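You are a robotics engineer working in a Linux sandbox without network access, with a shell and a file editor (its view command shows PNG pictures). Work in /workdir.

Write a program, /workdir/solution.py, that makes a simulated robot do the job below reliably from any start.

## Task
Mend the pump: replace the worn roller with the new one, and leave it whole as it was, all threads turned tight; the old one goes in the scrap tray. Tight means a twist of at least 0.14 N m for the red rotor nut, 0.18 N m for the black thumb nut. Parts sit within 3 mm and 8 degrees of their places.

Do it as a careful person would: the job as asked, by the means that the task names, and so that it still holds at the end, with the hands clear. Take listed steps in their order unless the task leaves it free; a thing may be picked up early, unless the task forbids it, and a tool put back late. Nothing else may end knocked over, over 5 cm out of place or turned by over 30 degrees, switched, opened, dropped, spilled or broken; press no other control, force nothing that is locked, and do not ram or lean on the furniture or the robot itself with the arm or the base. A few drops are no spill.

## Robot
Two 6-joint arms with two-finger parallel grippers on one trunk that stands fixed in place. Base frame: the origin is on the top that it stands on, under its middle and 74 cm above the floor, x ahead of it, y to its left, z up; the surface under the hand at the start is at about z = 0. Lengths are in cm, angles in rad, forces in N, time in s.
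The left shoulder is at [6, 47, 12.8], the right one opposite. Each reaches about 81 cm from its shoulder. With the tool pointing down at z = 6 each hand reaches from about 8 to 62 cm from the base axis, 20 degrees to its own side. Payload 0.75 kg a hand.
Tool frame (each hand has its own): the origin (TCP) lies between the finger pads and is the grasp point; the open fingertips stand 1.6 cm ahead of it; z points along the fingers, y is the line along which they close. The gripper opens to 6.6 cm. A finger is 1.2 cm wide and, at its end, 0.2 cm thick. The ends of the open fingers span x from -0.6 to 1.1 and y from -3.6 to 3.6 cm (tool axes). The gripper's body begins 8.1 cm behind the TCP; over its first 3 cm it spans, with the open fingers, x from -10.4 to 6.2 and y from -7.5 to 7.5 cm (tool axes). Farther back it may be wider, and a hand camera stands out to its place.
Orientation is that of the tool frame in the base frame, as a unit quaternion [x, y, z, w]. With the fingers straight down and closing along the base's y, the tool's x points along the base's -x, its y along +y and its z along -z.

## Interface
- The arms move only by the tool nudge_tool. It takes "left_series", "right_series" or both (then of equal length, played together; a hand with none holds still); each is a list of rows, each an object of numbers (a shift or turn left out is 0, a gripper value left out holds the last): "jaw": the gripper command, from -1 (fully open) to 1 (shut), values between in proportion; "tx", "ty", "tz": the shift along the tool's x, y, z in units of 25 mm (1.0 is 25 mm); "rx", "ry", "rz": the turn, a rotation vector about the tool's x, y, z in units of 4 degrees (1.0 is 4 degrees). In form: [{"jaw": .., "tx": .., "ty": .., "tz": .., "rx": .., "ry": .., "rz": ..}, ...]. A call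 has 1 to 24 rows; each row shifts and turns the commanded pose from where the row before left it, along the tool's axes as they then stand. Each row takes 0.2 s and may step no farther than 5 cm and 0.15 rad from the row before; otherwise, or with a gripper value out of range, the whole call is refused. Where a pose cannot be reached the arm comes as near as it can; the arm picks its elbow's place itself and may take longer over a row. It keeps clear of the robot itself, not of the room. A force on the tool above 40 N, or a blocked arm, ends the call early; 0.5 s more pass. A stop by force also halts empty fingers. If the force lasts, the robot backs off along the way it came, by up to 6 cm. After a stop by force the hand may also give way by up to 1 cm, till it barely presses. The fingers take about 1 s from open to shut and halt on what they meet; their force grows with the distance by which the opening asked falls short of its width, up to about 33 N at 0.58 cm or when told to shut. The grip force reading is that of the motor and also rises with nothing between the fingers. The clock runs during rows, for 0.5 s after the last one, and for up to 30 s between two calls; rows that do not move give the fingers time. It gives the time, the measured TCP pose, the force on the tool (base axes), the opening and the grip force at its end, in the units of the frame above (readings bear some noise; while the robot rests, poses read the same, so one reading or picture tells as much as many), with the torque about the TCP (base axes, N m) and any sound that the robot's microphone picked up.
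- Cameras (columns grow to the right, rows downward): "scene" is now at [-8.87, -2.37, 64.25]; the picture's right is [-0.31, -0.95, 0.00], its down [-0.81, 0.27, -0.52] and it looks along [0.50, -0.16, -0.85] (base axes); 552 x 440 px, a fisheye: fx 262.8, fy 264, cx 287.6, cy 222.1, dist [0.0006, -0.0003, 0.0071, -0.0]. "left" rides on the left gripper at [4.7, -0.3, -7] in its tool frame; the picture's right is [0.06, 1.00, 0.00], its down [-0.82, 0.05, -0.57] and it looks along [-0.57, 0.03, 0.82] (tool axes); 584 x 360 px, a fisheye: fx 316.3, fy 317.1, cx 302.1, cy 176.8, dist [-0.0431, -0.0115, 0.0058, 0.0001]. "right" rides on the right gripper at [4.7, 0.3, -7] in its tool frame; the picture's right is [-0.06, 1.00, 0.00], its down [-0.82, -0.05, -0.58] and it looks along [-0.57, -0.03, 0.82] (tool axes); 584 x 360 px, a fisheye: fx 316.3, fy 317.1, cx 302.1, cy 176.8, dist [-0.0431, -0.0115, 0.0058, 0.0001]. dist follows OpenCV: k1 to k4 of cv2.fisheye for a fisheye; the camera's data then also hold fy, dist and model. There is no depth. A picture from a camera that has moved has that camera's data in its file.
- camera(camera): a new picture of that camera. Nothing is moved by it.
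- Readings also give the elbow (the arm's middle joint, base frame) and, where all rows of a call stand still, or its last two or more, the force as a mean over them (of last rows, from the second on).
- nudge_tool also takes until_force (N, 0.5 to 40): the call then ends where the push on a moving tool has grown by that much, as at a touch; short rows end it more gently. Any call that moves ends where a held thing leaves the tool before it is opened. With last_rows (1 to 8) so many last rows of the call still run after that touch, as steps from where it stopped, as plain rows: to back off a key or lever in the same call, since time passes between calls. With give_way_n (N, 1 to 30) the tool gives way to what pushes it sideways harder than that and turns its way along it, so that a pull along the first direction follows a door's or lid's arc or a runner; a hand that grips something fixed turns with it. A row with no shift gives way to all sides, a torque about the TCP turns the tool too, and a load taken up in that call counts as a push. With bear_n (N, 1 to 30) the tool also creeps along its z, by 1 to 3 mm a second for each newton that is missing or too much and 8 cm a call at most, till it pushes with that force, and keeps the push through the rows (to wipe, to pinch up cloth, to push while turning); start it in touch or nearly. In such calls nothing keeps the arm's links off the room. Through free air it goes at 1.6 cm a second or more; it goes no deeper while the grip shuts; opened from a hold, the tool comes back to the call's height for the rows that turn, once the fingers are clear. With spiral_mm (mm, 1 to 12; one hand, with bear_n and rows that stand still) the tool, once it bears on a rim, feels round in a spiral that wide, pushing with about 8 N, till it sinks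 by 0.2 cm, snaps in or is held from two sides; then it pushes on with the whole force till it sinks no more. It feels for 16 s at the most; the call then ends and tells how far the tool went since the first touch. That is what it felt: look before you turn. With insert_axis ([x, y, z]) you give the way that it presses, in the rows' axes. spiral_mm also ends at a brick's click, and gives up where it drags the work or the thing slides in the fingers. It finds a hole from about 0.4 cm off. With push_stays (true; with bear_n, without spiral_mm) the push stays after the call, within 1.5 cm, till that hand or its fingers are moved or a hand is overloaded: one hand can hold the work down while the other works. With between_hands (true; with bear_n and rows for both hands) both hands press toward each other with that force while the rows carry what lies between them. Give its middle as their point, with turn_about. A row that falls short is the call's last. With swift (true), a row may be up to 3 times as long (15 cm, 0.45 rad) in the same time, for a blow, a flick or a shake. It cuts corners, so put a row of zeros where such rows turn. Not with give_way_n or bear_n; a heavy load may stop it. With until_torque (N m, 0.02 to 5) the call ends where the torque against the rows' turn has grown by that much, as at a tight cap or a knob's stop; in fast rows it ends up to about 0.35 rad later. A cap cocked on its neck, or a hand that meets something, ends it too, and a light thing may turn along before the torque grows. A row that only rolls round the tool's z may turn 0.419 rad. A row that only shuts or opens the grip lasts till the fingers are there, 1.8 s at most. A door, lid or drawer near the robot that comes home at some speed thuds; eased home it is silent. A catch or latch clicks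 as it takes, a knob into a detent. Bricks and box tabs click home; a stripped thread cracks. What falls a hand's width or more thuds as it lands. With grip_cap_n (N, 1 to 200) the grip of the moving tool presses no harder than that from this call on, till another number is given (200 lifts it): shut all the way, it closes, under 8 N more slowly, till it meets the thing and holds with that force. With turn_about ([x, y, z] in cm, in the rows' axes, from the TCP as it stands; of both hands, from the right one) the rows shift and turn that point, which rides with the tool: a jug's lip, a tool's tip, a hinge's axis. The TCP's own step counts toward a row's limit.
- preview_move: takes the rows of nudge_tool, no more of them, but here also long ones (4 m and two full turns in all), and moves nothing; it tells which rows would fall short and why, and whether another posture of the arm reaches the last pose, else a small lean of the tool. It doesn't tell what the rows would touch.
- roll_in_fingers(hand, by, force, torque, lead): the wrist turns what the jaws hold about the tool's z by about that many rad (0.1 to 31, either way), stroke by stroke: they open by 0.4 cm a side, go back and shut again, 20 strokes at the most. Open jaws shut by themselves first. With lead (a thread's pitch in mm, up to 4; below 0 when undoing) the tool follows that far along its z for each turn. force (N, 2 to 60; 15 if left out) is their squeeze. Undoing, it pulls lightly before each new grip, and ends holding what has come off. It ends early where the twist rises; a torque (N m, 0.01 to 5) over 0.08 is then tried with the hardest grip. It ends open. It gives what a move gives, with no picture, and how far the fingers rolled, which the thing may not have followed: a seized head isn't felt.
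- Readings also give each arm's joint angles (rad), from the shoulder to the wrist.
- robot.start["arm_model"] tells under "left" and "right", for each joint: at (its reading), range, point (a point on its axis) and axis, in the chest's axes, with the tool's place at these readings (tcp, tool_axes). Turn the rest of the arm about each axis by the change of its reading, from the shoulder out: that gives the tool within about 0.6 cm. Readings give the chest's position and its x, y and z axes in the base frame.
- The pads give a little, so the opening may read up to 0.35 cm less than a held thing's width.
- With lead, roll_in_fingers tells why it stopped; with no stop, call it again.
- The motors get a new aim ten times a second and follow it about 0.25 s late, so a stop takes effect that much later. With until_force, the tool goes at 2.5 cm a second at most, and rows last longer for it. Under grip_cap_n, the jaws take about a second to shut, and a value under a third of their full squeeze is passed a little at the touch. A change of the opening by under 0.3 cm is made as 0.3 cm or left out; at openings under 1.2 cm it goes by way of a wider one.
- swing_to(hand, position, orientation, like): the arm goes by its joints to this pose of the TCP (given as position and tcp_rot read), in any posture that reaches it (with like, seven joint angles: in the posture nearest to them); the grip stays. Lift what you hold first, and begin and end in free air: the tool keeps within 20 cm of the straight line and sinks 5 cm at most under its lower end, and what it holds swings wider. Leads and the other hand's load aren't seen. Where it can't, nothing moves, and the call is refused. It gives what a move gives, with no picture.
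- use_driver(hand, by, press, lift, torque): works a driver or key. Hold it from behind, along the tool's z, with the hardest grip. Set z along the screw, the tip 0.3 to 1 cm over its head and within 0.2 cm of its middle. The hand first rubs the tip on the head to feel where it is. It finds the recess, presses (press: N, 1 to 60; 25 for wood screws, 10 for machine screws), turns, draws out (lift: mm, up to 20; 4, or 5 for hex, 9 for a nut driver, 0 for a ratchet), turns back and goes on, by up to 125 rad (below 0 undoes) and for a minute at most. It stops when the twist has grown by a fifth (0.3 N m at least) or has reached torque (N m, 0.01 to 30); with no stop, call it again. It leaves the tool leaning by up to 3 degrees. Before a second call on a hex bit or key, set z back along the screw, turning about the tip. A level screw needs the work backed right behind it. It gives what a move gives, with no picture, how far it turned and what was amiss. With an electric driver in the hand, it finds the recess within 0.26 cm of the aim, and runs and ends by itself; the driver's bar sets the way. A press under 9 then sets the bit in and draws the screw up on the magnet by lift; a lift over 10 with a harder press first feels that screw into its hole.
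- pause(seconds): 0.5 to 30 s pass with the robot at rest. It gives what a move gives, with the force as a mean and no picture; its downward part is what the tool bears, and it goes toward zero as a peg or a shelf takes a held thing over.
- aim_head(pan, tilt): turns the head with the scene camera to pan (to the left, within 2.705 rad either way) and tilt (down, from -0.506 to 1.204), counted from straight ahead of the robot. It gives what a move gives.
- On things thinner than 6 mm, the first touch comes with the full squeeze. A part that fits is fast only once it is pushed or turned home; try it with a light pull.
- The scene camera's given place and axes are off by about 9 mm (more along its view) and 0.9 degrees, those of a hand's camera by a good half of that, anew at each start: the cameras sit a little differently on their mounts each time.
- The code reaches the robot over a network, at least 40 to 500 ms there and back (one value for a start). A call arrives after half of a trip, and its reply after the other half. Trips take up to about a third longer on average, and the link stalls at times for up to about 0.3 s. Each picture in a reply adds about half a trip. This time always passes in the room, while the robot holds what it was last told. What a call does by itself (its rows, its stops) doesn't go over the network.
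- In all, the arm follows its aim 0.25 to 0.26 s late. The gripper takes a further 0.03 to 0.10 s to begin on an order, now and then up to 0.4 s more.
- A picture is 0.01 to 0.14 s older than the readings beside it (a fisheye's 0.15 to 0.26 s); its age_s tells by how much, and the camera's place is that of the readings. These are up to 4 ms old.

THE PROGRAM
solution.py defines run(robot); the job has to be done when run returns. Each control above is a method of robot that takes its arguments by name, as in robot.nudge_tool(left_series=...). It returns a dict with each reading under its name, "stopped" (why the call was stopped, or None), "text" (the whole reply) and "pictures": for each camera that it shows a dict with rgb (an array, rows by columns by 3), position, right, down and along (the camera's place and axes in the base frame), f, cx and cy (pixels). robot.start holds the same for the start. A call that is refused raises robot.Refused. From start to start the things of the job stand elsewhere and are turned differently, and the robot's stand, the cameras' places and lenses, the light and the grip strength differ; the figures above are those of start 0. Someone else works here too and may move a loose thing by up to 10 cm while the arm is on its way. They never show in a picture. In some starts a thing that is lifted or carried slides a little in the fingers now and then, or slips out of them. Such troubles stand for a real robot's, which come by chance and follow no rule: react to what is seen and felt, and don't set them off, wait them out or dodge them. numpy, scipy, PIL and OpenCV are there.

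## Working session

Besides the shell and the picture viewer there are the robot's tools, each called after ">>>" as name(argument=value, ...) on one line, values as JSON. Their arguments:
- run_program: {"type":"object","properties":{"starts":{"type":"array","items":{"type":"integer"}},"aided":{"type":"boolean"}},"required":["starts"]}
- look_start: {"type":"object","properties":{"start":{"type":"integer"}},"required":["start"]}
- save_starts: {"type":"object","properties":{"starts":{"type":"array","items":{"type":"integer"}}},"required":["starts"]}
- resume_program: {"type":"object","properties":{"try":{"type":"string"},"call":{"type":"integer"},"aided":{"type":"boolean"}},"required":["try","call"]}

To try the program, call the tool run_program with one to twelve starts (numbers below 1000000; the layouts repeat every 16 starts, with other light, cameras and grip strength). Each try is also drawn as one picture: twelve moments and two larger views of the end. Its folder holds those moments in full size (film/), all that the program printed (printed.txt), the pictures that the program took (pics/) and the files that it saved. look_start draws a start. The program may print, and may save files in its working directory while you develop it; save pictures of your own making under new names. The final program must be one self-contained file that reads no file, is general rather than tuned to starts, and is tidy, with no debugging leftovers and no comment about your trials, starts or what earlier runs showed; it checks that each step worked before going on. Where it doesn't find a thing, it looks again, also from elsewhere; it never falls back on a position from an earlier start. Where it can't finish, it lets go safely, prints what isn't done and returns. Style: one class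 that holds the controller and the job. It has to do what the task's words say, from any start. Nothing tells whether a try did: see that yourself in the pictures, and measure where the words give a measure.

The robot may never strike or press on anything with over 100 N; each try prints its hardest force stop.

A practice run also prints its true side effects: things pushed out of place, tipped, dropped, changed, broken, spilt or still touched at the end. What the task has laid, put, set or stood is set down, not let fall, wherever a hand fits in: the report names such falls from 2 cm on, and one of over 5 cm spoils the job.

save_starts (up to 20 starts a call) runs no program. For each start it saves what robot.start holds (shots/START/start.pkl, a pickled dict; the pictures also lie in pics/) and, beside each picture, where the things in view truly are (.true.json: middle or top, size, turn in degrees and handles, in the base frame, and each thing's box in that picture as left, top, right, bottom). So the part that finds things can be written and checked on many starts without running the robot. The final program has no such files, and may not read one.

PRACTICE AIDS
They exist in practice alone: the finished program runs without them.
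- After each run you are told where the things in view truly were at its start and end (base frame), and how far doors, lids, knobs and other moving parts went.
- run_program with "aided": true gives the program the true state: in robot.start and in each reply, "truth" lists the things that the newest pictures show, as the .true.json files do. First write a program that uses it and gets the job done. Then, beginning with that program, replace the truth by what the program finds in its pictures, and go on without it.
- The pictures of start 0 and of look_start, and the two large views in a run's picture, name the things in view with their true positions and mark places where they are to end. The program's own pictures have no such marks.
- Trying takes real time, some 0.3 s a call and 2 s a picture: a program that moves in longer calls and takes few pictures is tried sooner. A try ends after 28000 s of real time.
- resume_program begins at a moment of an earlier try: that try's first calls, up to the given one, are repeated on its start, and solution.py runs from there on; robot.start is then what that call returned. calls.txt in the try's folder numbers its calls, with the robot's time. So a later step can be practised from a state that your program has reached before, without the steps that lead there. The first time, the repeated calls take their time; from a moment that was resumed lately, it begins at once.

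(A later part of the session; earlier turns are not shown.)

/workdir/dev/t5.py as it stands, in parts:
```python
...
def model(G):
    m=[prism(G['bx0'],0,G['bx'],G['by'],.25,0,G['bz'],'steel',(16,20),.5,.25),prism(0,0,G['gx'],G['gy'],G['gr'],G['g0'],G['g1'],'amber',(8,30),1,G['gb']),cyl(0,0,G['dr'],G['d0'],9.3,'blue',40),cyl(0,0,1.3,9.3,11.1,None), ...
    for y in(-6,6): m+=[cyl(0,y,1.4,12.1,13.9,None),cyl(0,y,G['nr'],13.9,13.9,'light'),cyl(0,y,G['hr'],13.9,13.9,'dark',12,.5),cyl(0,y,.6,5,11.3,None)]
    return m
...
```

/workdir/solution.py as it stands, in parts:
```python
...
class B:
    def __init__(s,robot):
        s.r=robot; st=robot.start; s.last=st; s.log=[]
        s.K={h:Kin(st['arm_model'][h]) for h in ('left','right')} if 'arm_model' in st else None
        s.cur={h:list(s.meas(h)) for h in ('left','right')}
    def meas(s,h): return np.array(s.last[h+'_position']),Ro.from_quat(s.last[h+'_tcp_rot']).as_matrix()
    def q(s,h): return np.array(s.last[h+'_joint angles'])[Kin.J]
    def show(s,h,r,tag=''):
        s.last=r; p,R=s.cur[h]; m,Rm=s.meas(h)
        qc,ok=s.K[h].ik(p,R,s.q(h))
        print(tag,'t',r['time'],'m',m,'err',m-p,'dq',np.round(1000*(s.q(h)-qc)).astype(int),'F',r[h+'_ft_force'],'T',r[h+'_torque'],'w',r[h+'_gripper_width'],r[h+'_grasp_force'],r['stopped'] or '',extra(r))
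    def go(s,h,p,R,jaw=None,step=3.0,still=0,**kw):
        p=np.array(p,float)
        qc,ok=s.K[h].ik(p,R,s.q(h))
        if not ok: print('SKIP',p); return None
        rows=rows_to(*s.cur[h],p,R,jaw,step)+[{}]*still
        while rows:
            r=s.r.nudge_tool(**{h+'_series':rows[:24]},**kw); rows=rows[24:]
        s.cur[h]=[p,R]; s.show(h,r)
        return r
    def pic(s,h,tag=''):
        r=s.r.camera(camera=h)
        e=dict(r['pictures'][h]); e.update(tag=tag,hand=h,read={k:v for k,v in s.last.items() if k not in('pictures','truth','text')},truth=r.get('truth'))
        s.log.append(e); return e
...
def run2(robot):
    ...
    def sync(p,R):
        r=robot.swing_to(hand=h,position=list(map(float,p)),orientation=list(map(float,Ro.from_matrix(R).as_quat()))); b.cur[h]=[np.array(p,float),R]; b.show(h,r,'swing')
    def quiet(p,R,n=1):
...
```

```bash
mkdir -p /workdir/src; cd /workdir/src; cat > a_geom.py <<'E'
"""Mends the dosing pump: takes it apart, swaps the worn roller for the new one, builds it up again.

Lengths are in cm. Unless said otherwise a pose is a 4 x 4 matrix in the pump's frame, whose origin
lies on the bench under the rotor, with y along the guard and z up. The arms' readings are some
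degrees off, so the hand cameras keep measuring the pump, and a filter learns each arm's errors.
"""
from types import SimpleNamespace

import cv2
import numpy as np
from scipy.spatial.transform import Rotation

HANDS = ("left", "right")
UP = np.array([0.0, 0.0, 1.0])


# ---------------------------------------------------------------- poses and kinematics

def rot(vector):
    return cv2.Rodrigues(np.array(vector, float))[0]


def rotvec(matrix):
    return Rotation.from_matrix(matrix).as_rotvec()


def pose(place=(0, 0, 0), turn=(0, 0, 0)):
    """A pose from a place and a rotation vector or matrix."""
    result = np.eye(4)
    result[:3, :3] = turn if np.ndim(turn) == 2 else rot(turn)
    result[:3, 3] = place
    return result


def twist(step):
    return pose(step[:3], step[3:])


def untwist(frame):
    return np.r_[frame[:3, 3], rotvec(frame[:3, :3])]


def inv(frame):
    return pose(-frame[:3, :3].T @ frame[:3, 3], frame[:3, :3].T)


def apply(frame, points):
    return np.asarray(points, float) @ frame[:3, :3].T + frame[:3, 3]


def shifted(frame, offset):
    return pose(offset) @ frame


def raised(frame, height):
    return shifted(frame, UP * height)


def gap(start, goal):
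    """The shift and the turn that lead from one pose to another, in the outer axes."""
    return np.r_[goal[:3, 3] - start[:3, 3], rotvec(goal[:3, :3] @ start[:3, :3].T)]


def moved(frame, step):
    return pose(frame[:3, 3] + step[:3], rot(step[3:]) @ frame[:3, :3])


def pointing_down(place, yaw=0.0, lean=0.0):
    """A tool pose. At yaw 0 the camera faces ahead; lean tips the fingers away from the camera."""
    return pose(place, rot(UP * yaw) @ rot([0, -lean, 0]) @ np.diag([-1.0, 1.0, -1.0]))


def yaw_of(tool):
    return np.arctan2(-tool[0, 1], tool[1, 1])


def wrapped(angle, period=2 * np.pi):
    return (angle + period / 2) % period - period / 2


def unit(vectors):
    return vectors / (np.linalg.norm(vectors, axis=-1, keepdims=True) + 1e-12)


JOINTS = [0, 1, 3, 4, 5, 6]


def make_chain(model, chest):
    tool = Rotation.from_matrix(np.array(model["tool_axes"]).T).as_matrix()
    return SimpleNamespace(
        zero=np.array(model["at"])[JOINTS], limits=np.array(model["range"])[JOINTS],
        points=np.array(model["point"])[JOINTS] + chest, axes=unit(np.array(model["axis"])[JOINTS]),
        tool=pose(np.array(model["tcp"]) + chest, tool))


def forward(chain, angles):
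    """The tool's pose in the base frame and its Jacobian."""
    turn, shift, axes, points = np.eye(3), np.zeros(3), [], []
    for axis, point, angle in zip(chain.axes, chain.points, angles - chain.zero):
        axes.append(turn @ axis)
        points.append(turn @ point + shift)
        turn = turn @ rot(axis * angle)
        shift = points[-1] - turn @ point
    tool = pose(shift, turn) @ chain.tool
    return tool, np.vstack([np.cross(axes, tool[:3, 3] - np.array(points)).T, np.transpose(axes)])


def inverse(chain, goal, angles, least_bend=0.24):
    """Joint angles near the given ones for a pose, elbow up, and by how much they miss it."""
    weights = np.array([1, 1, 1, 20, 20, 20])
    low = np.maximum(chain.limits[:, 0], [-9, -9, least_bend, -9, -9, -9])
    for _ in range(40):
        tool, jacobian = forward(chain, angles)
        error, jacobian = weights * gap(tool, goal), weights[:, None] * jacobian
        if np.linalg.norm(error) < 1e-3:
            break
        step = jacobian.T @ np.linalg.solve(jacobian @ jacobian.T + 0.05 * np.eye(6), error)
        angles = np.clip(angles + step * min(1, 0.4 / np.abs(step).max()), low, chain.limits[:, 1])
    return angles, np.linalg.norm(error)

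E
cat > b_vision.py <<'E'

# ---------------------------------------------------------------- pictures

def make_view(picture):
    axes = np.array([picture["right"], picture["down"], picture["along"]]).T
    rgb = np.asarray(picture["rgb"], np.float32)
    return SimpleNamespace(
        rgb=cv2.GaussianBlur(rgb, (0, 0), 0.7), hidden=np.zeros(rgb.shape[:2], np.uint8),
        given=pose(picture["position"], Rotation.from_matrix(axes).as_matrix()),
        focal=np.array([picture["f"], picture["fy"]]), centre=np.array([picture["cx"], picture["cy"]]),
        lens=np.r_[np.array(picture["dist"])[::-1], 1.0])


def project(view, points):
    """Pixels of points in the camera's frame."""
    side = np.maximum(np.hypot(points[..., 0], points[..., 1]), 1e-9)
    angle = np.arctan2(side, points[..., 2])
    bent = angle * np.polyval(view.lens, np.minimum(angle, 1.5) ** 2)
    return points[..., :2] * (bent / side)[..., None] * view.focal + view.centre


def rays(view, pixels):
    """Directions of pixels in the camera's frame."""
    flat = (np.asarray(pixels, float) - view.centre) / view.focal
    bent = np.maximum(np.linalg.norm(flat, axis=-1), 1e-9)
    angle = bent
    for _ in range(8):
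        angle = bent / np.polyval(view.lens, angle ** 2)
    return np.concatenate([flat * (np.sin(angle) / bent)[..., None], np.cos(angle)[..., None]], -1)


def pixels_of(view, points):
    return project(view, apply(inv(view.camera), points))


def at_height(view, pixels, height):
    way = rays(view, pixels) @ view.camera[:3, :3].T
    return view.camera[:3, 3] + way * ((height - view.camera[2, 3]) / np.minimum(way[..., 2:], -1e-3))


def sample(image, pixels):
    grid = np.asarray(pixels, np.float32).reshape(len(pixels), -1, 2)
    values = cv2.remap(image, grid[..., 0], grid[..., 1], cv2.INTER_LINEAR, borderMode=cv2.BORDER_REPLICATE)
    return values.reshape(pixels.shape[:-1] + image.shape[2:])


def in_sight(view, pixels):
    height, width = view.hidden.shape
    inside = (pixels > 4).all(1) & (pixels < [width - 5, height - 5]).all(1)
    return inside & (sample(view.hidden, pixels) == 0)


def hide(view, points):
    """Marks the hull of some points (camera frame) as covered."""
    hull = cv2.convexHull(np.round(project(view, points)).astype(np.int32))
    cv2.fillPoly(view.hidden, [hull], 255)
    cv2.polylines(view.hidden, [hull], True, 255, 7)


def cue(kind, rgb):
    """A value that is higher on a part of this colour than around it."""
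    red, green, blue = rgb[..., 0], rgb[..., 1], rgb[..., 2]
    total = red + green + blue + 30
    if kind == "amber":
        return 3 * (red - blue) / total
    if kind == "steel":
        return 8 * (red - blue) / total
    if kind == "blue":
        return 2 * (2 * blue - red - green) / total
    if kind == "red":
        return 3 * (red - green) / total
    return np.log(total) if kind == "light" else -np.log(total)


# ---------------------------------------------------------------- shapes and their outlines

def slab(half, corner, bottom, top, colour=None, at=(0, 0), weight=1.0, bevel=0.0):
    """An upright prism with round corners; one without a colour only hides what lies behind it."""
    return SimpleNamespace(half=np.array(half, float), corner=corner, bottom=bottom, top=top, colour=colour,
                           at=np.array(at, float), weight=weight, bevel=bevel)


def cylinder(radius, bottom, top, colour=None, at=(0, 0), weight=1.0, bevel=0.0):
    return slab((radius, radius), radius, bottom, top, colour, at, weight, bevel)


def rim(solid):
    """Points round a solid's plan, and their outward normals."""
    core = solid.half - solid.corner
    count = 8 if core.any() else int(np.clip(8 * solid.corner + 2, 3, 12)) * 4
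    angles = (np.arange(count) + 0.5) * 2 * np.pi / count
    normals = [np.c_[np.cos(angles), np.sin(angles)]]
    points = [normals[0] * solid.corner + np.sign(normals[0]) * core]
    for axis in np.flatnonzero(core):
        along = np.linspace(-1, 1, int(4.5 * core[axis]) + 2)[:, None] * core * np.eye(2)[axis]
        for normal in (np.eye(2)[1 - axis], -np.eye(2)[1 - axis]):
            points.append(along + normal * solid.half)
            normals.append(np.tile(normal, (len(along), 1)))
    return np.vstack(points) + solid.at, np.vstack(normals)


def corners(solids):
    plans = [(rim(solid)[0], z) for solid in solids for z in (solid.bottom, solid.top)]
    return np.vstack([np.c_[plan, np.full(len(plan), z)] for plan, z in plans])


def plan_distance(solid, points):
    beyond = np.abs(points[..., :2] - solid.at) - (solid.half - solid.corner)
    return np.linalg.norm(np.maximum(beyond, 0), axis=-1) - solid.corner


def covers(solid, eye, points):
    """Whether a solid stands between the eye and each point."""
    if solid.top - solid.bottom < 0.1:
        return np.zeros(len(points), bool)
    way = points - eye
    drop = np.where(np.abs(way[:, 2]) < 1e-6, 1e-6, way[:, 2])
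    ends = np.clip(np.sort(np.c_[solid.bottom + 0.03 - eye[2], 0 * drop[:1] + solid.top - 0.03 - eye[2]]
                           / drop[:, None], axis=1), 0, 1)
    parts = ends[:, :1] + (ends[:, 1:] - ends[:, :1]) * np.linspace(0, 1, 14)
    near = plan_distance(solid, eye + parts[..., None] * way[:, None]).min(1) < 0.08
    return near & (ends[:, 1] > ends[:, 0])


def outline(solids, eye):
    """The visible outline of solids: points, tangents, outward directions, colours and weights."""
    found = []
    for solid in solids:
        if not solid.colour:
            continue
        plan, normals = rim(solid)
        facing = ((eye[:2] - plan) * normals).sum(1) > 0
        points = np.c_[plan, np.where(facing, solid.bottom, solid.top)]
        tangents = np.c_[-normals[:, 1], normals[:, 0], 0 * facing]
        diagonal = np.c_[normals, np.where(facing, -1, 1)]
        outward = unit(np.cross(tangents, points - eye))
        outward *= np.sign((outward * diagonal).sum(1))[:, None]
        points += solid.bevel * (outward - diagonal)
        if solid.colour == "steel":
            points, tangents, outward = points[~facing], tangents[~facing], outward[~facing]
        distance = np.linalg.norm(eye[:2] - solid.at)
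        if np.all(solid.half == solid.corner) and solid.top - solid.bottom > 1 and distance > solid.corner + 0.5:
            bearing = np.arctan2(*(eye[:2] - solid.at)[::-1])
            heights = np.arange(solid.bottom + 0.25, solid.top - 0.2, 0.3)
            for angle in bearing + np.array([-1, 1]) * np.arccos(solid.corner / distance):
                normal = np.array([np.cos(angle), np.sin(angle), 0])
                points = np.vstack([points, np.r_[solid.at, 0] + solid.corner * normal + heights[:, None] * UP])
                tangents = np.vstack([tangents, np.tile(UP, (len(heights), 1))])
                outward = np.vstack([outward, np.tile(normal, (len(heights), 1))])
        seen = np.ones(len(points), bool)
        for other in solids:
            if other is not solid:
                seen &= ~covers(other, eye, points)
        found.append((points[seen], tangents[seen], outward[seen],
                      np.full(seen.sum(), solid.colour), np.full(seen.sum(), solid.weight)))
    return [np.concatenate(column) for column in zip(*found)]


FINGER_TIP = np.array([[0.83, 0.0, 1.608], [-0.144, -0.011, 1.591]])
FINGER_INNER_EDGE = np.array([FINGER_TIP[1], [-2.193, 0.565, -4.0]])
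FINGER_OUTER_EDGE = np.array([[0.83, 0.205, 1.608], [1.653, 1.98, -2.5]])


def on_finger(points, side, opening):
    return (np.asarray(points) + [0, opening / 2, 0]) * [1, side, 1]


def finger_outline(opening):
    found = []
    for side in (-1, 1):
        for ends, parts, outward in ((FINGER_TIP, np.linspace(0.2, 0.8, 6), [0, -1, 1]),
                                     (FINGER_INNER_EDGE, np.linspace(0.05, 1, 24), [-1, -1, 0]),
                                     (FINGER_OUTER_EDGE, np.linspace(0.08, 0.85, 20), [1, 1, 1])):
            start, end = on_finger(ends, side, opening)
            each = np.ones((len(parts), 1))
            found.append((start + parts[:, None] * (end - start), each * (end - start),
                          each * outward * [1, side, 1], np.full(len(parts), "dark"), each[:, 0]))
    return [np.concatenate(column) for column in zip(*found)]


# ---------------------------------------------------------------- fitting outlines to pictures

def lay_out(view, edges, placed):
    """Pixels and outward normals of an outline whose frame is placed so in the camera's."""
    points, tangents, outward = edges[:3]
    pixels, along, out = (project(view, apply(placed, points + 0.01 * step)) for step in (0, tangents, outward))
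    normals = unit((along - pixels)[:, ::-1] * [1, -1])
    return pixels, normals * np.sign((normals * (out - pixels)).sum(1))[:, None]


def seek_edges(view, pixels, normals, colours, reach):
    """How far along each normal the part's colour ends, and whether it does within reach."""
    steps = np.arange(-reach - 3, reach + 3.1, 0.5)
    line = pixels[:, None] + steps[:, None] * normals[:, None]
    across = (normals[:, ::-1] * [1, -1])[:, None]
    rgb = sum(sample(view.rgb, line + side * across) for side in (-1.2, 0, 1.2)) / 3
    slope = np.linalg.norm(rgb[:, 6:-4] - rgb[:, 4:-6], axis=-1)
    level = np.zeros(rgb.shape[:2])
    for colour in set(colours):
        level[colours == colour] = cue(colour, rgb[colours == colour])
    fall, steps = (level[:, :-10] - level[:, 10:])[:, 1:-1], steps[6:-6]
    before, here, after = slope[:, :-2], slope[:, 1:-1], slope[:, 2:]
    score = ((here >= before) & (here > after) & (fall > 0.15)) * np.minimum(fall, 0.8) * np.sqrt(here)
    score = score * np.exp(-(steps / reach) ** 2)
    offsets = steps + 0.25 * (before - after) / np.minimum(before - 2 * here + after, -1e-6)
    return offsets[np.arange(len(pixels)), score.argmax(1)], score.max(1) > 0


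def slide(view, edges, placed, span):
    """The pixel shift, within span, that lays an outline best on its colours."""
    pixels, normals = lay_out(view, edges, placed)
    shifts = np.mgrid[-span:span + 1:2, -span:span + 1:2].reshape(2, -1).T.astype(np.float32)
    score = 0
    for colour in set(edges[3]):
        mine = edges[3] == colour
        level = cv2.GaussianBlur(cue(colour, view.rgb), (0, 0), 1.5)
        places, out = pixels[mine][:, None] + shifts, 2.5 * normals[mine][:, None]
        fall = np.clip(sample(level, places - out) - sample(level, places + out), 0, 0.5)
        score = score + edges[4][mine] @ (fall * (sample(view.hidden, places) == 0))
    middle = pixels.mean(0)
    return rays(view, middle), rays(view, middle + shifts[np.argmax(score)])


def fit(view, edges_from, expected, spread, start=None, reaches=(8, 5, 3, 2)):
    """Fits a frame's pose in the camera's to the picture.

    edges_from gives the frame's outline from an eye; expected and spread (a covariance of a twist in
    that frame) are what is known beforehand. The result's share is the part of the outline that fits.
    """
    placed = expected if start is None else start
    known = np.linalg.inv(spread)
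    result = SimpleNamespace(placed=expected, spread=spread, count=0, share=0.0)
    for reach in reaches:
        edges = edges_from(inv(placed)[:3, 3])
        pixels, normals = lay_out(view, edges, placed)
        seen = np.flatnonzero(in_sight(view, pixels))
        if len(seen) < 8:
            return result
        offsets, found = seek_edges(view, pixels[seen], normals[seen], edges[3][seen], reach)
        used = seen[found]
        points, normals = edges[0][used], normals[used]
        targets = pixels[used] + offsets[found, None] * normals
        for _ in range(4):
            now = project(view, apply(placed, points))
            misses = ((targets - now) * normals).sum(1)
            slopes = np.stack([((project(view, apply(placed, points + step)) - now) * normals).sum(1) * 1e4
                               for step in np.eye(3) * 1e-4], 1)
            jacobian = np.c_[slopes, np.cross(points, slopes)]
            weights = edges[4][used] / (1 + (misses / max(0.7, reach / 3)) ** 2) ** 2
            information = known + jacobian.T @ (weights[:, None] * jacobian)
            pull = jacobian.T @ (weights * misses) + known @ untwist(inv(placed) @ expected)
            placed = placed @ twist(np.linalg.solve(information, pull))
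    good = np.abs(misses) < 1.1
    result = SimpleNamespace(placed=placed, spread=np.linalg.inv(information), count=int(good.sum()),
                             share=good.sum() / len(seen))
    result.debug = (pixels[seen], pixels[used][good])  # DEV
    return result

E
cat > c_parts.py <<'E'

# ---------------------------------------------------------------- the pump

POSTS = {"left": np.array([0.0, 6.0]), "right": np.array([0.0, -6.0])}
FRAME = [slab((5.5, 7.5), 0.25, -0.25, 5.0, "steel", weight=0.4, bevel=0.25),
         cylinder(2.8, 5.4, 6.2), cylinder(2.75, 6.2, 8.4),
         slab((1.2, 1.2), 0.1, 0.0, 0.4, at=(0, 8.7)), slab((1.2, 1.2), 0.1, 0.0, 0.4, at=(0, -8.7))]
FRAME += [cylinder(0.6, 5.0, 11.3, at=post) for post in POSTS.values()]
SHAPES = {
    "thumb nut": [cylinder(1.4, 0.0, 1.8), cylinder(0.8, 1.8, 1.8, "light"), cylinder(0.31, 1.8, 1.8, "dark", weight=0.5)],
    "guard": [slab((2.69, 7.49), 0.8, 0.0, 0.78, "amber")],
    "rotor nut": [cylinder(1.3, 0.0, 1.8)],
    "disc": [cylinder(2.72, 0.0, 0.8, "blue")],
}
SEATS = {"left nut": (0, 6, 12.1), "right nut": (0, -6, 12.1), "guard": (0, 0, 11.3), "rotor nut": (0, 0, 9.3), "disc": (0, 0, 8.5)}
SHAPES["left nut"] = SHAPES["right nut"] = SHAPES["thumb nut"]


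def set_at(solids, place):
    return [SimpleNamespace(**{**vars(solid), "at": solid.at + place[:2], "bottom": solid.bottom + place[2],
                               "top": solid.top + place[2]}) for solid in solids]

E
cat > d_ctrl.py <<'E'

# ---------------------------------------------------------------- the controller and the job

FULL_OPENING = 6.6
# Errors that are learnt: the pump's x, y and yaw, then for each arm six joint offsets, two sags and
# the camera's mount.
ARM_SPREAD = np.r_[0.03, 0.02, 0.02, 0.07, 0.05, 0.04, 0.004, 0.004, [0.5] * 3, [0.008] * 3]
LOCAL_SPREAD = np.diag([0.04] * 3 + [0.002] * 3) ** 2
# By how much a joint's command leads it while it moves down or up.
LEADS = np.array([[-4, -36, -10, -4, -8, -5], [4, 0, 4, 4, 7, 5]]) / 1000


class PumpMender:
    def __init__(self, robot):
        self.robot = robot
        self.reading = robot.start
        self.fitted = set(SEATS)
        self.errors = np.zeros(3 + 2 * len(ARM_SPREAD))
        self.spread = np.diag(np.r_[1.5, 1.5, 0.03, ARM_SPREAD, ARM_SPREAD] ** 2)
        self.arms = {}
        for index, hand in enumerate(HANDS):
            self.arms[hand] = SimpleNamespace(
                chain=make_chain(robot.start["arm_model"][hand], robot.start["chest position"]),
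                slot=3 + index * len(ARM_SPREAD) + np.arange(len(ARM_SPREAD)),
                mount=inv(self.read_pose(hand)) @ make_view(robot.start["pictures"][hand]).given,
                command=None, leads=LEADS.copy(), local=np.eye(4), holds=None, grasp=None)

    # ------------------------------------------------------------ readings and their errors

    def call(self, control, **arguments):
        self.reading = getattr(self.robot, control)(**arguments)
        return self.reading

    def read_pose(self, hand):
        return pose(self.reading[hand + "_position"], Rotation.from_quat(self.reading[hand + "_tcp_rot"]).as_matrix())

    def angles(self, hand):
        return np.array(self.reading[hand + "_joint angles"])[JOINTS]

    def opening(self, hand):
        return self.reading[hand + "_gripper_width"]

    def pump_pose(self, errors=None):
        errors = self.errors if errors is None else errors
        return pose([errors[0], errors[1], 0], UP * errors[2])

    def joint_errors(self, hand, angles, errors):
        own = errors[self.arms[hand].slot]
        levers = -forward(self.arms[hand].chain, angles)[1][2, 1:3]
        return own[:6] + np.r_[0, own[6:8] * (levers - [45, 33]) / 10, 0, 0, 0]

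    def modelled(self, hand, read, errors):
        """Where the tool is by the learnt errors, when it is read at this pose."""
        chain, angles = self.arms[hand].chain, self.angles(hand)
        true = forward(chain, angles + self.joint_errors(hand, angles, errors))[0]
        return inv(self.pump_pose(errors)) @ true @ inv(forward(chain, angles)[0]) @ read

    def tool(self, hand):
        return self.modelled(hand, self.read_pose(hand), self.errors) @ self.arms[hand].local

    def mount(self, hand, errors=None):
        errors = self.errors if errors is None else errors
        return self.arms[hand].mount @ twist(errors[self.arms[hand].slot[8:]])

    def angles_for(self, hand, goal, near=None, least_bend=0.24):
        """The joint readings at which the tool truly has this pose, and by how much they miss it."""
        arm = self.arms[hand]
        near = self.angles(hand) if near is None else near
        goal = self.pump_pose() @ goal @ inv(arm.local)
        true, miss = inverse(arm.chain, goal, near + self.errors[arm.slot[:6]], least_bend)
        return true - self.joint_errors(hand, true, self.errors), miss

    # ------------------------------------------------------------ moving

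    def rows(self, start, poses, jaw=None):
        rows = []
        for goal in poses:
            step = untwist(inv(start) @ goal) / np.repeat([2.5, np.radians(4)], 3)
            rows.append(dict(zip(("tx", "ty", "tz", "rx", "ry", "rz"), map(float, step))))
            if jaw is not None:
                rows[-1]["jaw"] = float(np.clip(1 - 2 * jaw / FULL_OPENING, -1, 1))
            start = goal
        return rows

    def send(self, hand, poses, jaw=None, **options):
        """Commands these poses (as read, base frame) one after the other."""
        arm = self.arms[hand]
        steps, start = [], arm.command
        for goal in poses:
            way = gap(start, goal)
            count = int(max(np.linalg.norm(way[:3]) / 4.5, np.linalg.norm(way[3:]) / 0.145)) + 1
            steps += [moved(start, way * (index + 1) / count) for index in range(count)]
            start = goal
        rows = self.rows(arm.command, steps, jaw)
        arm.command = start
        for first in range(0, len(rows), 24):
            reply = self.call("nudge_tool", **{hand + "_series": rows[first:first + 24]}, **options)
            if reply["stopped"] or "out of reach" in reply["text"]:
                arm.command = None
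                return False
        return True

    def relative(self, hand, rows, **options):
        """Plays rows in the tool's axes, after which the commanded pose is no longer known."""
        self.arms[hand].command = None
        return self.call("nudge_tool", **{hand + "_series": rows}, **options)

    def resume_command(self, hand):
        """Commands the pose at which the arm stays as it is."""
        arm = self.arms[hand]
        angles, _ = inverse(arm.chain, self.read_pose(hand), self.angles(hand))
        angles = angles + arm.leads.mean(0)
        angles[2] = max(angles[2], 0.3)
        command = forward(arm.chain, angles)[0]
        self.call("swing_to", hand=hand, position=command[:3, 3].tolist(),
                  orientation=Rotation.from_matrix(command[:3, :3]).as_quat().tolist(),
                  like=np.insert(angles, 2, 0.0).tolist())
        arm.command = command

    def move(self, hand, *goals, jaw=None, pace=3.0, **options):
        """Goes through these poses on straight lines, with the joints' friction made up for."""
        arm = self.arms[hand]
        if arm.command is None:
            self.resume_command(hand)
        start = self.tool(hand)
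        angles = self.angles_for(hand, start)[0]
        lead = inverse(arm.chain, arm.command, angles)[0] - angles
        poses, run = [], np.zeros(6)
        for goal in goals:
            way = gap(start, goal)
            count = int(max(np.linalg.norm(way[:3]) / pace, np.linalg.norm(way[3:]) / 0.13)) + 1
            for index in range(count):
                wanted, miss = self.angles_for(hand, moved(start, way * (index + 1) / count), angles)
                if miss > 0.3:
                    raise RuntimeError(f"the {hand} arm can't reach {np.round(goal[:3, 3], 1)}")
                step, angles = wanted - angles, wanted
                run = np.where(run * step > 0, run + step, step)
                low, high = arm.leads if np.linalg.norm(way[:3]) > 1.2 else (
                    np.minimum(arm.leads[0], lead), np.maximum(arm.leads[1], lead))
                lead = np.clip(lead + 6 * step, low, high)
                poses.append(forward(arm.chain, angles + lead)[0])
            start = goal
        if not self.send(hand, poses + poses[-1:], jaw, **options):
            return False
        lead = angles + lead - inverse(arm.chain, self.read_pose(hand), self.angles(hand))[0]
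        for joint in np.flatnonzero((np.abs(run) > 0.04) & (angles[2] > 0.7)):
            side = int(run[joint] > 0)
            change = np.clip(lead[joint] - arm.leads[side, joint], -0.006, 0.006)
            arm.leads[side, joint] += 0.3 * change
        return True

    def settle(self, hand, goal, within=0.06, height_within=0.2, tries=10):
        """Corrects the tool's pose until it is this close to the goal."""
        arm = self.arms[hand]
        for attempt in range(tries):
            error = gap(self.tool(hand), goal)
            sideways, level = np.linalg.norm(error[:2]), abs(error[2]) < height_within
            self.note("   settle", hand, np.round(10 * error[:3], 1), np.round(np.degrees(error[3:]), 1))  # DEV
            if level and sideways < within * (1 + attempt / tries) and np.linalg.norm(error[3:]) < 0.015:
                return True
            if not level or sideways > 0.3 or arm.command is None:
                self.move(hand, goal)
            else:
                error[2] = 0
                turn = self.pump_pose()[:3, :3]
                self.send(hand, [moved(arm.command, np.r_[turn @ error[:3], turn @ error[3:]])] * 2)
        return False

    def set_jaw(self, hand, opening, **options):
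        jaw = float(np.clip(1 - 2 * opening / FULL_OPENING, -1, 1))
        self.call("nudge_tool", **{hand + "_series": [{"jaw": jaw}, {}, {}]}, **options)
        return self.opening(hand)

    # ------------------------------------------------------------ looking

    def picture(self, hand):
        """A picture from a hand, with the camera's and the tool's pose and the fingers masked."""
        arm = self.arms[hand]
        view = make_view(self.robot.camera(camera=hand)["pictures"][hand])
        view.hand, view.read = hand, view.given @ inv(arm.mount)
        self.place_view(view)
        view.opening = self.opening(hand)
        from_tool = inv(self.mount(hand))
        for side in (-1, 1):
            wedge = np.vstack([FINGER_TIP, FINGER_INNER_EDGE, FINGER_OUTER_EDGE, [-3.0, 0.8, -6.0], [2.0, 0.5, -6.0]])
            root = [[x, y, z] for x, z in ((2.1, -2.7), (3.0, -4.0), (0, -6.0)) for y in (0.4, 4.5)]
            hide(view, apply(from_tool, on_finger(wedge, side, view.opening)))
            hide(view, apply(from_tool, on_finger(root, side, view.opening)))
        self.keep(view)  # DEV
        return view

    def place_view(self, view):
        view.tool = self.modelled(view.hand, view.read, self.errors) @ self.arms[view.hand].local
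        view.camera = view.tool @ self.mount(view.hand)

    def learn(self, predict, hand, view, edges_from, floor, span=0, least=(40, 0.55)):
        """Fits an outline whose pose in the camera's frame follows from the errors, and updates these."""
        expected = predict(self.errors)
        jacobian = np.zeros((6, len(self.errors)))
        for index in np.r_[0:3, self.arms[hand].slot]:
            nearby = predict(self.errors + 1e-5 * np.eye(len(self.errors))[index])
            jacobian[:, index] = untwist(inv(expected) @ nearby) / 1e-5
        spread = jacobian @ self.spread @ jacobian.T + floor
        starts = [expected]
        if span:
            before, after = slide(view, edges_from(inv(expected)[:3, 3]), expected, span)
            starts = [pose(turn=np.cross(before, after)) @ expected, pose(10 * (after - before)) @ expected]
        reaches = (12, 8, 5, 3, 2) if span else (5, 3, 2)
        best = max((fit(view, edges_from, expected, spread, start, reaches) for start in starts), key=lambda f: f.count)
        step, known = untwist(inv(expected) @ best.placed), np.linalg.inv(spread)
        self.note("   learn", hand, best.count, round(best.share, 2), "maha", round(step @ known @ step, 1), view=view, fit=best)  # DEV
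        if best.count < least[0] or best.share < least[1] or step @ known @ step > 80:
            return None
        gain = self.spread @ jacobian.T @ known
        self.errors = self.errors + gain @ step
        self.spread = self.spread - gain @ (spread - best.spread) @ gain.T
        return best.placed

    def learn_mount(self, hand):
        """Finds how the camera sits on the hand from the fingers' outline."""
        view = self.picture(hand)
        view.hidden[:] = 0
        return self.learn(lambda errors: inv(self.mount(hand, errors)), hand, view,
                          lambda eye: finger_outline(view.opening), np.diag([0.01] * 3 + [0.001] * 3) ** 2,
                          span=40, least=(75, 0.75)) is not None

    def pump_solids(self, without=()):
        return FRAME + [solid for name in self.fitted if name not in without
                        for solid in set_at(SHAPES[name], np.array(SEATS[name]))]

    def sight_pump(self, view, span=0):
        """Corrects the arm's pose by the pump's outline in its picture."""
        hand, arm, solids = view.hand, self.arms[view.hand], self.pump_solids()
        carry = view.tool[:3, :3]
        lever = np.block([[carry, np.cross(view.tool[:3, 3], carry.T).T], [np.zeros((3, 3)), carry]])
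        placed = self.learn(lambda errors: inv(self.modelled(hand, view.read, errors) @ self.mount(hand, errors)),
                            hand, view, lambda eye: outline(solids, eye), lever @ LOCAL_SPREAD @ lever.T, span)
        if placed is None:
            return False
        arm.local = inv(self.modelled(hand, view.read, self.errors)) @ inv(placed) @ inv(self.mount(hand))
        self.note("   local", np.round(10 * gap(view.tool, inv(placed) @ inv(self.mount(hand)))[:3], 1), np.round(10 * arm.local[:3, 3], 1), np.round(np.degrees(rotvec(arm.local[:3, :3])), 2))  # DEV
        self.place_view(view)
        return True

E
cat > ../dev/hooks.py <<'E'

# ---- DEV hooks
import pickle, traceback, time
np.set_printoptions(precision=2, suppress=True, linewidth=200)
_SKIP=('time','left_','right_','chest','head pan','left joints allow','right joints allow')
def _note(self,*a,view=None,fit=None):
    if view is not None and fit is not None and hasattr(fit,'debug') and hasattr(view,'index'):
        self.log[view.index].setdefault('fits',[]).append(fit.debug)
        self.log[view.index]['camera_after']=None
    if view is not None and hasattr(view,'index'): a=a+(f'#{view.index}',)
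    print(f'[{self.ncall}]',*a,file=self.out,flush=True)
def _keep(self,view):
    view.index=len(self.log)
    self.log.append(dict(pic=self._pic,view=view,tag=self.tag,fitted=set(self.fitted),errors=self.errors.copy(),reading={k:v for k,v in self.reading.items() if k not in('pictures','truth','text','arm_model')},truth=self._truth,holds={h:(a.holds,a.grasp) for h,a in self.arms.items()}))
class Spy:
    def __init__(s,robot): s._r=robot; s.m=None; s.start=robot.start; s.Refused=robot.Refused
    def __getattr__(s,k):
        f=getattr(s._r,k)
        def g(**kw):
            r=f(**kw); m=s.m; m.ncall+=1
            if k=='camera': m._pic=r['pictures'][kw['camera']]; m._truth=r.get('truth'); return r
            ex=' | '.join(l for l in r['text'].split('\n') if not l.startswith(_SKIP))
            h=kw.get('hand') or ('left' if 'left_series' in kw else 'right')
            opts={a:b for a,b in kw.items() if not a.endswith('_series') and a!='hand'}
            if k!='swing_to' and h+'_position' in r and (opts or ex or r['stopped'] or m.loud):
                m.reading=r
                m.note('  >',k,h,opts,'t',r['time'],'at',m.tool(h)[:3,3],'F',r[h+'_ft_force'],'Tz',r[h+'_torque'][2],'w',r[h+'_gripper_width'],r[h+'_grasp_force'],r['stopped'] or '',ex)
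            return r
        return g
PumpMender.note=_note; PumpMender.keep=_keep
def dev_run(robot,job):
    spy=Spy(robot); m=PumpMender(spy); spy.m=m; m.out=open('out.txt','w'); m.log=[]; m.ncall=0; m.tag=''; m.loud=False
    try: job(m)
    except Exception: traceback.print_exc(file=m.out); print(traceback.format_exc()[-600:])
    finally:
        for e in m.log:
            v=e.pop('view'); e['camera']=getattr(v,'camera',None); e['tool']=getattr(v,'tool',None); e['hand']=getattr(v,'hand','scene'); e['hidden']=np.packbits(v.hidden>0); e['rgb']=e['pic']['rgb']
        pickle.dump(m.log,open('log.pkl','wb')); m.note('errors',m.errors[:3],np.degrees(m.errors[3:11]),m.errors[11:14],np.degrees(m.errors[17:25]),m.errors[25:28],'leads',[np.round(1000*a.leads).astype(int).tolist() for a in m.arms.values()]); m.out.close()
def truth(m,*names):
    T=m.robot.camera(camera='scene').get('truth') or []
    for t in T:
        if 'centre' in t and any(n in t['name'] for n in names): m.note('   TRUE',t['name'],np.array(t['centre'])-m.c0,'yaw',t['yaw'],'tilt',t['tilt'],t['size'],t['foot_top_z'])
def aided_start(m):
    T={t['name']:t for t in m.robot.start['truth']}
    m.c0=np.r_[T['amber pump guard']['centre'][:2],0]; m.errors[:2]=m.c0[:2]+[.5,-.5]
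    for h,s in (('left',1),('right',-1)): m.move(h,pointing_down([22-m.c0[0],s*28-m.c0[1],26]))
def quick_cal(m,h):
    s=1 if h=='left' else -1
    m.note('mount',m.learn_mount(h))
    for i,(p,yaw) in enumerate([([-8,s*5,21],0),([-3,s*4,19],0),([-5,s*8,18],-s*.8),([-1,s*9,18],-s*1.4),([-3,s*5,19],s*.5)]):
        m.move(h,pointing_down(p,yaw)); m.sight_pump(m.picture(h),60 if i==0 else 16)
E
cat > ../dev/e5.py <<'E'
def job(m):
    aided_start(m)
    for h,s in (('right',-1),('left',1)):
        m.tag='cal'; quick_cal(m,h)
        n=np.array(SEATS[h+' nut'],float); G=pointing_down(n+[0,0,2.1])
        m.tag='nut'; m.move(h,raised(G,3.5),jaw=4.4); m.sight_pump(m.picture(h)); m.settle(h,raised(G,3.5))
        m.move(h,G,pace=1); m.sight_pump(m.picture(h)); m.settle(h,G,height_within=.12)
        m.loud=True
        m.set_jaw(h,0,grip_cap_n=20); m.picture(h)
        for k in range(8):
            r=m.call('roll_in_fingers',hand=h,by=-6.28,force=25,lead=-1.0); m.arms[h].command=None
            m.picture(h); truth(m,'thumb')
            if m.opening(h)<3.0: break
        m.fitted.discard(h+' nut')
        m.relative(h,[dict(tz=-.4)]*3); m.picture(h); truth(m,'thumb')
        m.loud=False
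        m.move(h,pointing_down([-2,s*7,18],yaw_of(m.tool(h)))); m.sight_pump(m.picture(h))
        m.move(h,pointing_down([-8,s*22,18]))
def run(robot): dev_run(robot,job)
E
cat > ../dev/mk.sh <<'E'
cd /workdir; cat src/[a-z]_*.py dev/hooks.py dev/$1.py > solution.py; python3 -c "import ast;ast.parse(open('/workdir/solution.py').read())"
E
cd ..; sh dev/mk.sh e5
```

```text
(no output)
```

>>> run_program(starts=[14], aided=true)

```text
start 14: the program ran to its end; ended at 479 s after 71 calls; force stops 0; side effects: none; picture: runs/006_start14/film.png
truly, at the start (base frame, cm): steel rotor middle [34.7, -2.0, 7.3], turned -90.0 degrees; roller middle [45.1, 2.3, 1.1], turned -150.0 degrees; blue rotor disc middle [34.7, -2.0, 8.9], turned -90.0 degrees; amber pump guard middle [34.7, -2.0, 11.7], turned -90.0 degrees; black thumb nut middle [34.7, 4.0, 13.0], turned -90.0 degrees; black thumb nut middle [34.7, -8.0, 13.0], turned -90.0 degrees; worn roller middle [32.8, -2.0, 7.3], turned -90.0 degrees; scrap tray top [39.1, -19.8, 0.4], turned 19.0 degrees; scrap tray middle [39.1, -19.8, 1.4], turned 19.0 degrees; filling nozzle middle [32.2, 35.2, 3.4], turned 90.0 degrees; green piston middle [37.2, 35.2, 4.0], turned 90.0 degrees; leaflet middle [58.6, -2.0, 13.3], turned -90.0 degrees; filling nozzle middle [32.2, 40.0, 3.4], turned 90.0 degrees; red piston middle [37.2, 40.0, 4.0], turned 90.0 degrees; yellow pump cylinder middle [-2.3, -18.5, 2.8], turned -86.0 degrees; grey parts block middle [34.7, 40.0, 1.4], turned -90.0 degrees
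truly, at the end (base frame, cm): steel rotor middle [34.7, -2.0, 7.3], turned -90.0 degrees; roller middle [45.1, 2.3, 1.1], turned -150.0 degrees; blue rotor disc middle [34.7, -2.0, 8.9], turned -90.0 degrees; amber pump guard middle [34.7, -2.0, 11.7], turned -90.0 degrees; black thumb nut middle [34.7, 4.0, 13.0], turned -90.0 degrees; black thumb nut middle [34.7, -8.0, 13.6], turned 62.0 degrees; worn roller middle [32.8, -2.0, 7.3], turned -90.0 degrees; scrap tray top [39.1, -19.8, 0.4], turned 19.0 degrees; scrap tray middle [39.1, -19.8, 1.4], turned 19.0 degrees; filling nozzle middle [32.2, 35.2, 3.4], turned 90.0 degrees; filling nozzle middle [32.2, 40.0, 3.4], turned 90.0 degrees; green piston middle [37.2, 35.2, 4.0], turned 90.0 degrees; leaflet middle [58.6, -2.0, 13.3], turned -90.0 degrees; purple nozzle cap middle [24.7, 40.0, 0.8], turned 90.0 degrees; red piston middle [37.2, 40.0, 4.0], turned 90.0 degrees; filling nozzle middle [32.2, 44.8, 3.4], turned 90.0 degrees
Traceback (most recent call last):
  File "solution.py", line 677, in dev_run
    try: job(m)
         ~~~^^^
  File "solution.py", line 713, in job
    m.move(h,pointing_down([-8,s*22,18]))
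    ~~~~~~^^^^^^^^^^^^^^^^^^^^^^^^^^^^^^^
  File "solution.py", line 535, in move
    raise RuntimeError(f"the {hand} arm can't reach {np.round(goal[:3, 3], 1)}")
RuntimeError: the right arm can't reach [ -8. -22.  18.]
```

```bash
cd /workdir; cut -c1-420 runs/006_start14/out.txt
```

```text
[5]    learn right 97 0.97 maha 3.8 #0
[5] mount True
[7]    learn right 104 0.89 maha 2.1 #1
[7]    local [ 4.1 -7.9  1.8] [-0.  -0.2  0.3] [0.02 0.02 0.01]
[9]    learn right 119 0.83 maha 1.3 #2
[9]    local [ 0.1 -1.4  0.3] [ 0.1 -0.1 -0. ] [ 0.02  0.02 -0.  ]
[11]    learn right 155 0.83 maha 0.9 #3
[11]    local [ 0.1 -0.3 -0.2] [ 0.1 -0.1  0. ] [-0.03  0.02 -0.02]
[13]    learn right 220 0.94 maha 2.1 #4
[13]    local [-0.5  0.   0.2] [0.  0.2 0. ] [-0.06  0.02 -0.02]
[15]    learn right 164 0.94 maha 1.7 #5
[15]    local [-0.4  0.1  0.2] [ 0.3  0.1 -0.1] [-0.03  0.04 -0.02]
[17]    learn right 131 0.88 maha 1.1 #6
[17]    local [ 0.   0.3 -0.1] [0.2 0.2 0. ] [-0.03  0.03  0.01]
[17]    settle right [-1.4  0.2  1.4] [0.3 0.3 0.1]
[18]    settle right [-2.3 -1.1  1.2] [-0.4  0.2  0.2]
[19]    settle right [-2.2 -1.   1.5] [-0.4  0.1 -0.2]
[20]    settle right [-0.8 -0.7  2.1] [ 0.2  0.2 -0.2]
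[21]    settle right [-0.5  1.5  3.5] [ 0.4 -0.3  0.2]
[22]    settle right [0.7 0.1 2.4] [ 0.3 -0.2  0.2]
[23]    settle right [-1.   0.7 -0.3] [ 0.2 -0.2  0.1]
[24]    settle right [-0.9  0.5 -1. ] [ 0.  -0.1 -0.2]
[25]    settle right [-1.2  0.5 -1.4] [ 0.  -0.1 -0.2]
[26]    settle right [-0.4 -0.1 -2.6] [-0.2 -0.1  0.4]
[29]    learn right 87 0.84 maha 1.6 #7
[29]    local [-0.3  0.   0.1] [ 0.4  0.1 -0.1] [ 0.01  0.01 -0.01]
[29]    settle right [-1.5  1.6  2.5] [0.3 0.3 0.3]
[30]    settle right [1.3 0.2 1.2] [ 0.5 -0.1 -0. ]
[31]    settle right [ 1.4 -1.5  1.1] [-0.1 -0.4 -0.2]
[32]    settle right [ 0.1 -0.9  1.4] [ 0.  -0.1 -0.2]
[33]    settle right [-1.4  0.8  2.2] [ 0.1 -0.2  0.1]
[34]    settle right [-0.1  0.2  2.6] [0.4 0.1 0.1]
[35]    settle right [-0.3  1.   0.1] [ 0.3 -0.2  0.1]
[36]    settle right [-1.9 -0.9 -3.2] [-0.7  0.5  0.1]
[37]    settle right [ 0.6  0.1 -2.9] [-0.2 -0.1  0.1]
[38]    settle right [0.3 0.1 1.6] [ 0.2 -0.  -0. ]
[40]   > nudge_tool right {'grip_cap_n': 20} t 52.5 at [ 0.08 -5.99 14.03] F [-2.6, -2.6, -0.4] Tz -0.02 w 2.7 17.3  
[42]   > roll_in_fingers right {'by': -6.28, 'force': 25, 'lead': -1.0} t 111.1 at [ 0.05 -6.02 14.01] F [0.4, -0.2, -0.7] Tz 0.01 w 6.58 0.2  fingers rolled: -6.283 | strokes: 5
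[44]    TRUE black thumb nut [ 0.  6. 13.] yaw -90.0 tilt 0 [2.8, 2.8, 1.8] [12.1, 13.9]
[44]    TRUE black thumb nut [ 0.  -6.  13.1] yaw -91.0 tilt 0 [2.8, 2.8, 1.8] [12.2, 14.0]
[45]   > roll_in_fingers right {'by': -6.28, 'force': 25, 'lead': -1.0} t 185.3 at [ 0.17 -5.92 14.19] F [0.1, -1.5, -0.2] Tz -0.03 w 6.6 0.0  fingers rolled: -4.712 | strokes: 4
[47]    TRUE black thumb nut [ 0.  6. 13.] yaw -90.0 tilt 0 [2.8, 2.8, 1.8] [12.1, 13.9]
[47]    TRUE black thumb nut [ 0.  -6.  13.2] yaw -178.0 tilt 0 [2.8, 2.8, 1.8] [12.3, 14.1]
[48]   > roll_in_fingers right {'by': -6.28, 'force': 25, 'lead': -1.0} t 264.9 at [ 0.23 -5.99 13.74] F [0.1, -0.6, 1.4] Tz 0.03 w 6.6 0.0  fingers rolled: -4.398 | strokes: 4
[50]    TRUE black thumb nut [ 0.  6. 13.] yaw -90.0 tilt 0 [2.8, 2.8, 1.8] [12.1, 13.9]
[50]    TRUE black thumb nut [ 0.  -6.  13.3] yaw 73.0 tilt 0 [2.8, 2.8, 1.8] [12.4, 14.2]
[51]   > roll_in_fingers right {'by': -6.28, 'force': 25, 'lead': -1.0} t 312.4 at [-0.   -6.04 13.87] F [0.0, -0.2, -0.5] Tz -0.01 w 4.12 0.0  fingers rolled: -6.283 | strokes: 4
[53]    TRUE black thumb nut [ 0.  6. 13.] yaw -90.0 tilt 0 [2.8, 2.8, 1.8] [12.1, 13.9]
[53]    TRUE black thumb nut [ 0.  -6.  13.4] yaw 67.0 tilt 0 [2.8, 2.8, 1.8] [12.5, 14.3]
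[54]   > roll_in_fingers right {'by': -6.28, 'force': 25, 'lead': -1.0} t 350.8 at [ 0.02 -6.   13.97] F [-0.2, -0.7, -1.7] Tz -0.02 w 4.12 0.0  fingers rolled: -6.283 | strokes: 4
[56]    TRUE black thumb nut [ 0.  6. 13.] yaw -90.0 tilt 0 [2.8, 2.8, 1.8] [12.1, 13.9]
[56]    TRUE black thumb nut [ 0.  -6.  13.5] yaw 64.0 tilt 0 [2.8, 2.8, 1.8] [12.6, 14.4]
[57]   > roll_in_fingers right {'by': -6.28, 'force': 25, 'lead': -1.0} t 400.8 at [ 0.05 -6.03 13.92] F [0.4, -0.6, -0.5] Tz 0.0 w 6.6 0.0  fingers rolled: -6.283 | strokes: 4
[59]    TRUE black thumb nut [ 0.  6. 13.] yaw -90.0 tilt 0 [2.8, 2.8, 1.8] [12.1, 13.9]
[59]    TRUE black thumb nut [ 0.  -6.  13.6] yaw 63.0 tilt 0 [2.8, 2.8, 1.8] [12.7, 14.5]
[60]   > roll_in_fingers right {'by': -6.28, 'force': 25, 'lead': -1.0} t 437.3 at [ 0.05 -6.02 14.01] F [-0.4, 0.0, 0.2] Tz 0.0 w 4.12 0.1  fingers rolled: -6.283 | strokes: 4
[62]    TRUE black thumb nut [ 0.  6. 13.] yaw -90.0 tilt 0 [2.8, 2.8, 1.8] [12.1, 13.9]
[62]    TRUE black thumb nut [ 0.  -6.  13.6] yaw 64.0 tilt 0 [2.8, 2.8, 1.8] [12.7, 14.5]
[63]   > roll_in_fingers right {'by': -6.28, 'force': 25, 'lead': -1.0} t 473.1 at [ 0.07 -5.96 14.12] F [1.3, 2.2, 1.2] Tz 0.0 w 4.12 0.1  fingers rolled: -6.283 | strokes: 4
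[65]    TRUE black thumb nut [ 0.  6. 13.] yaw -90.0 tilt 0 [2.8, 2.8, 1.8] [12.1, 13.9]
[65]    TRUE black thumb nut [ 0.  -6.  13.6] yaw 62.0 tilt 0 [2.8, 2.8, 1.8] [12.7, 14.5]
[66]   > nudge_tool right {} t 475.4 at [-0.19 -5.97 16.22] F [-2.2, -5.2, -5.7] Tz 0.0 w 4.12 0.2  
[68]    TRUE black thumb nut [ 0.  6. 13.] yaw -90.0 tilt 0 [2.8, 2.8, 1.8] [12.1, 13.9]
[68]    TRUE black thumb nut [ 0.  -6.  13.6] yaw 62.0 tilt 0 [2.8, 2.8, 1.8] [12.7, 14.5]
[71]    learn right 84 0.9 maha 2.5 #18
[71]    local [0.1 0.3 0. ] [ 0.4 -0.1 -0.1] [0.02 0.03 0.06]
Traceback (most recent call last):
  File "solution.py", line 677, in dev_run
    try: job(m)
         ~~~^^^
  File "solution.py", line 713, in job
    m.move(h,pointing_down([-8,s*22,18]))
    ~~~~~~^^^^^^^^^^^^^^^^^^^^^^^^^^^^^^^
  File "solution.py", line 535, in move
    raise RuntimeError(f"the {hand} arm can't reach {np.round(goal[:3, 3], 1)}")
RuntimeError: the right arm can't reach [ -8. -22.  18.]
[71] errors [34.16 -1.51  0.  ] [0. 0. 0. 0. 0. 0. 0. 0.] [0. 0. 0.] [-0.65 -0.44  0.26  3.24  0.09 -2.5   0.05 -0.01] [0.67 0.29 0.39] leads [[[-4, -34, -10, -4, -6, -6], [4, 0, 2, 4, 7, 5]], [[-4, -38, -13, -4, -5, -3], [4, -3, 2, 4, 5, 5]]]
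```

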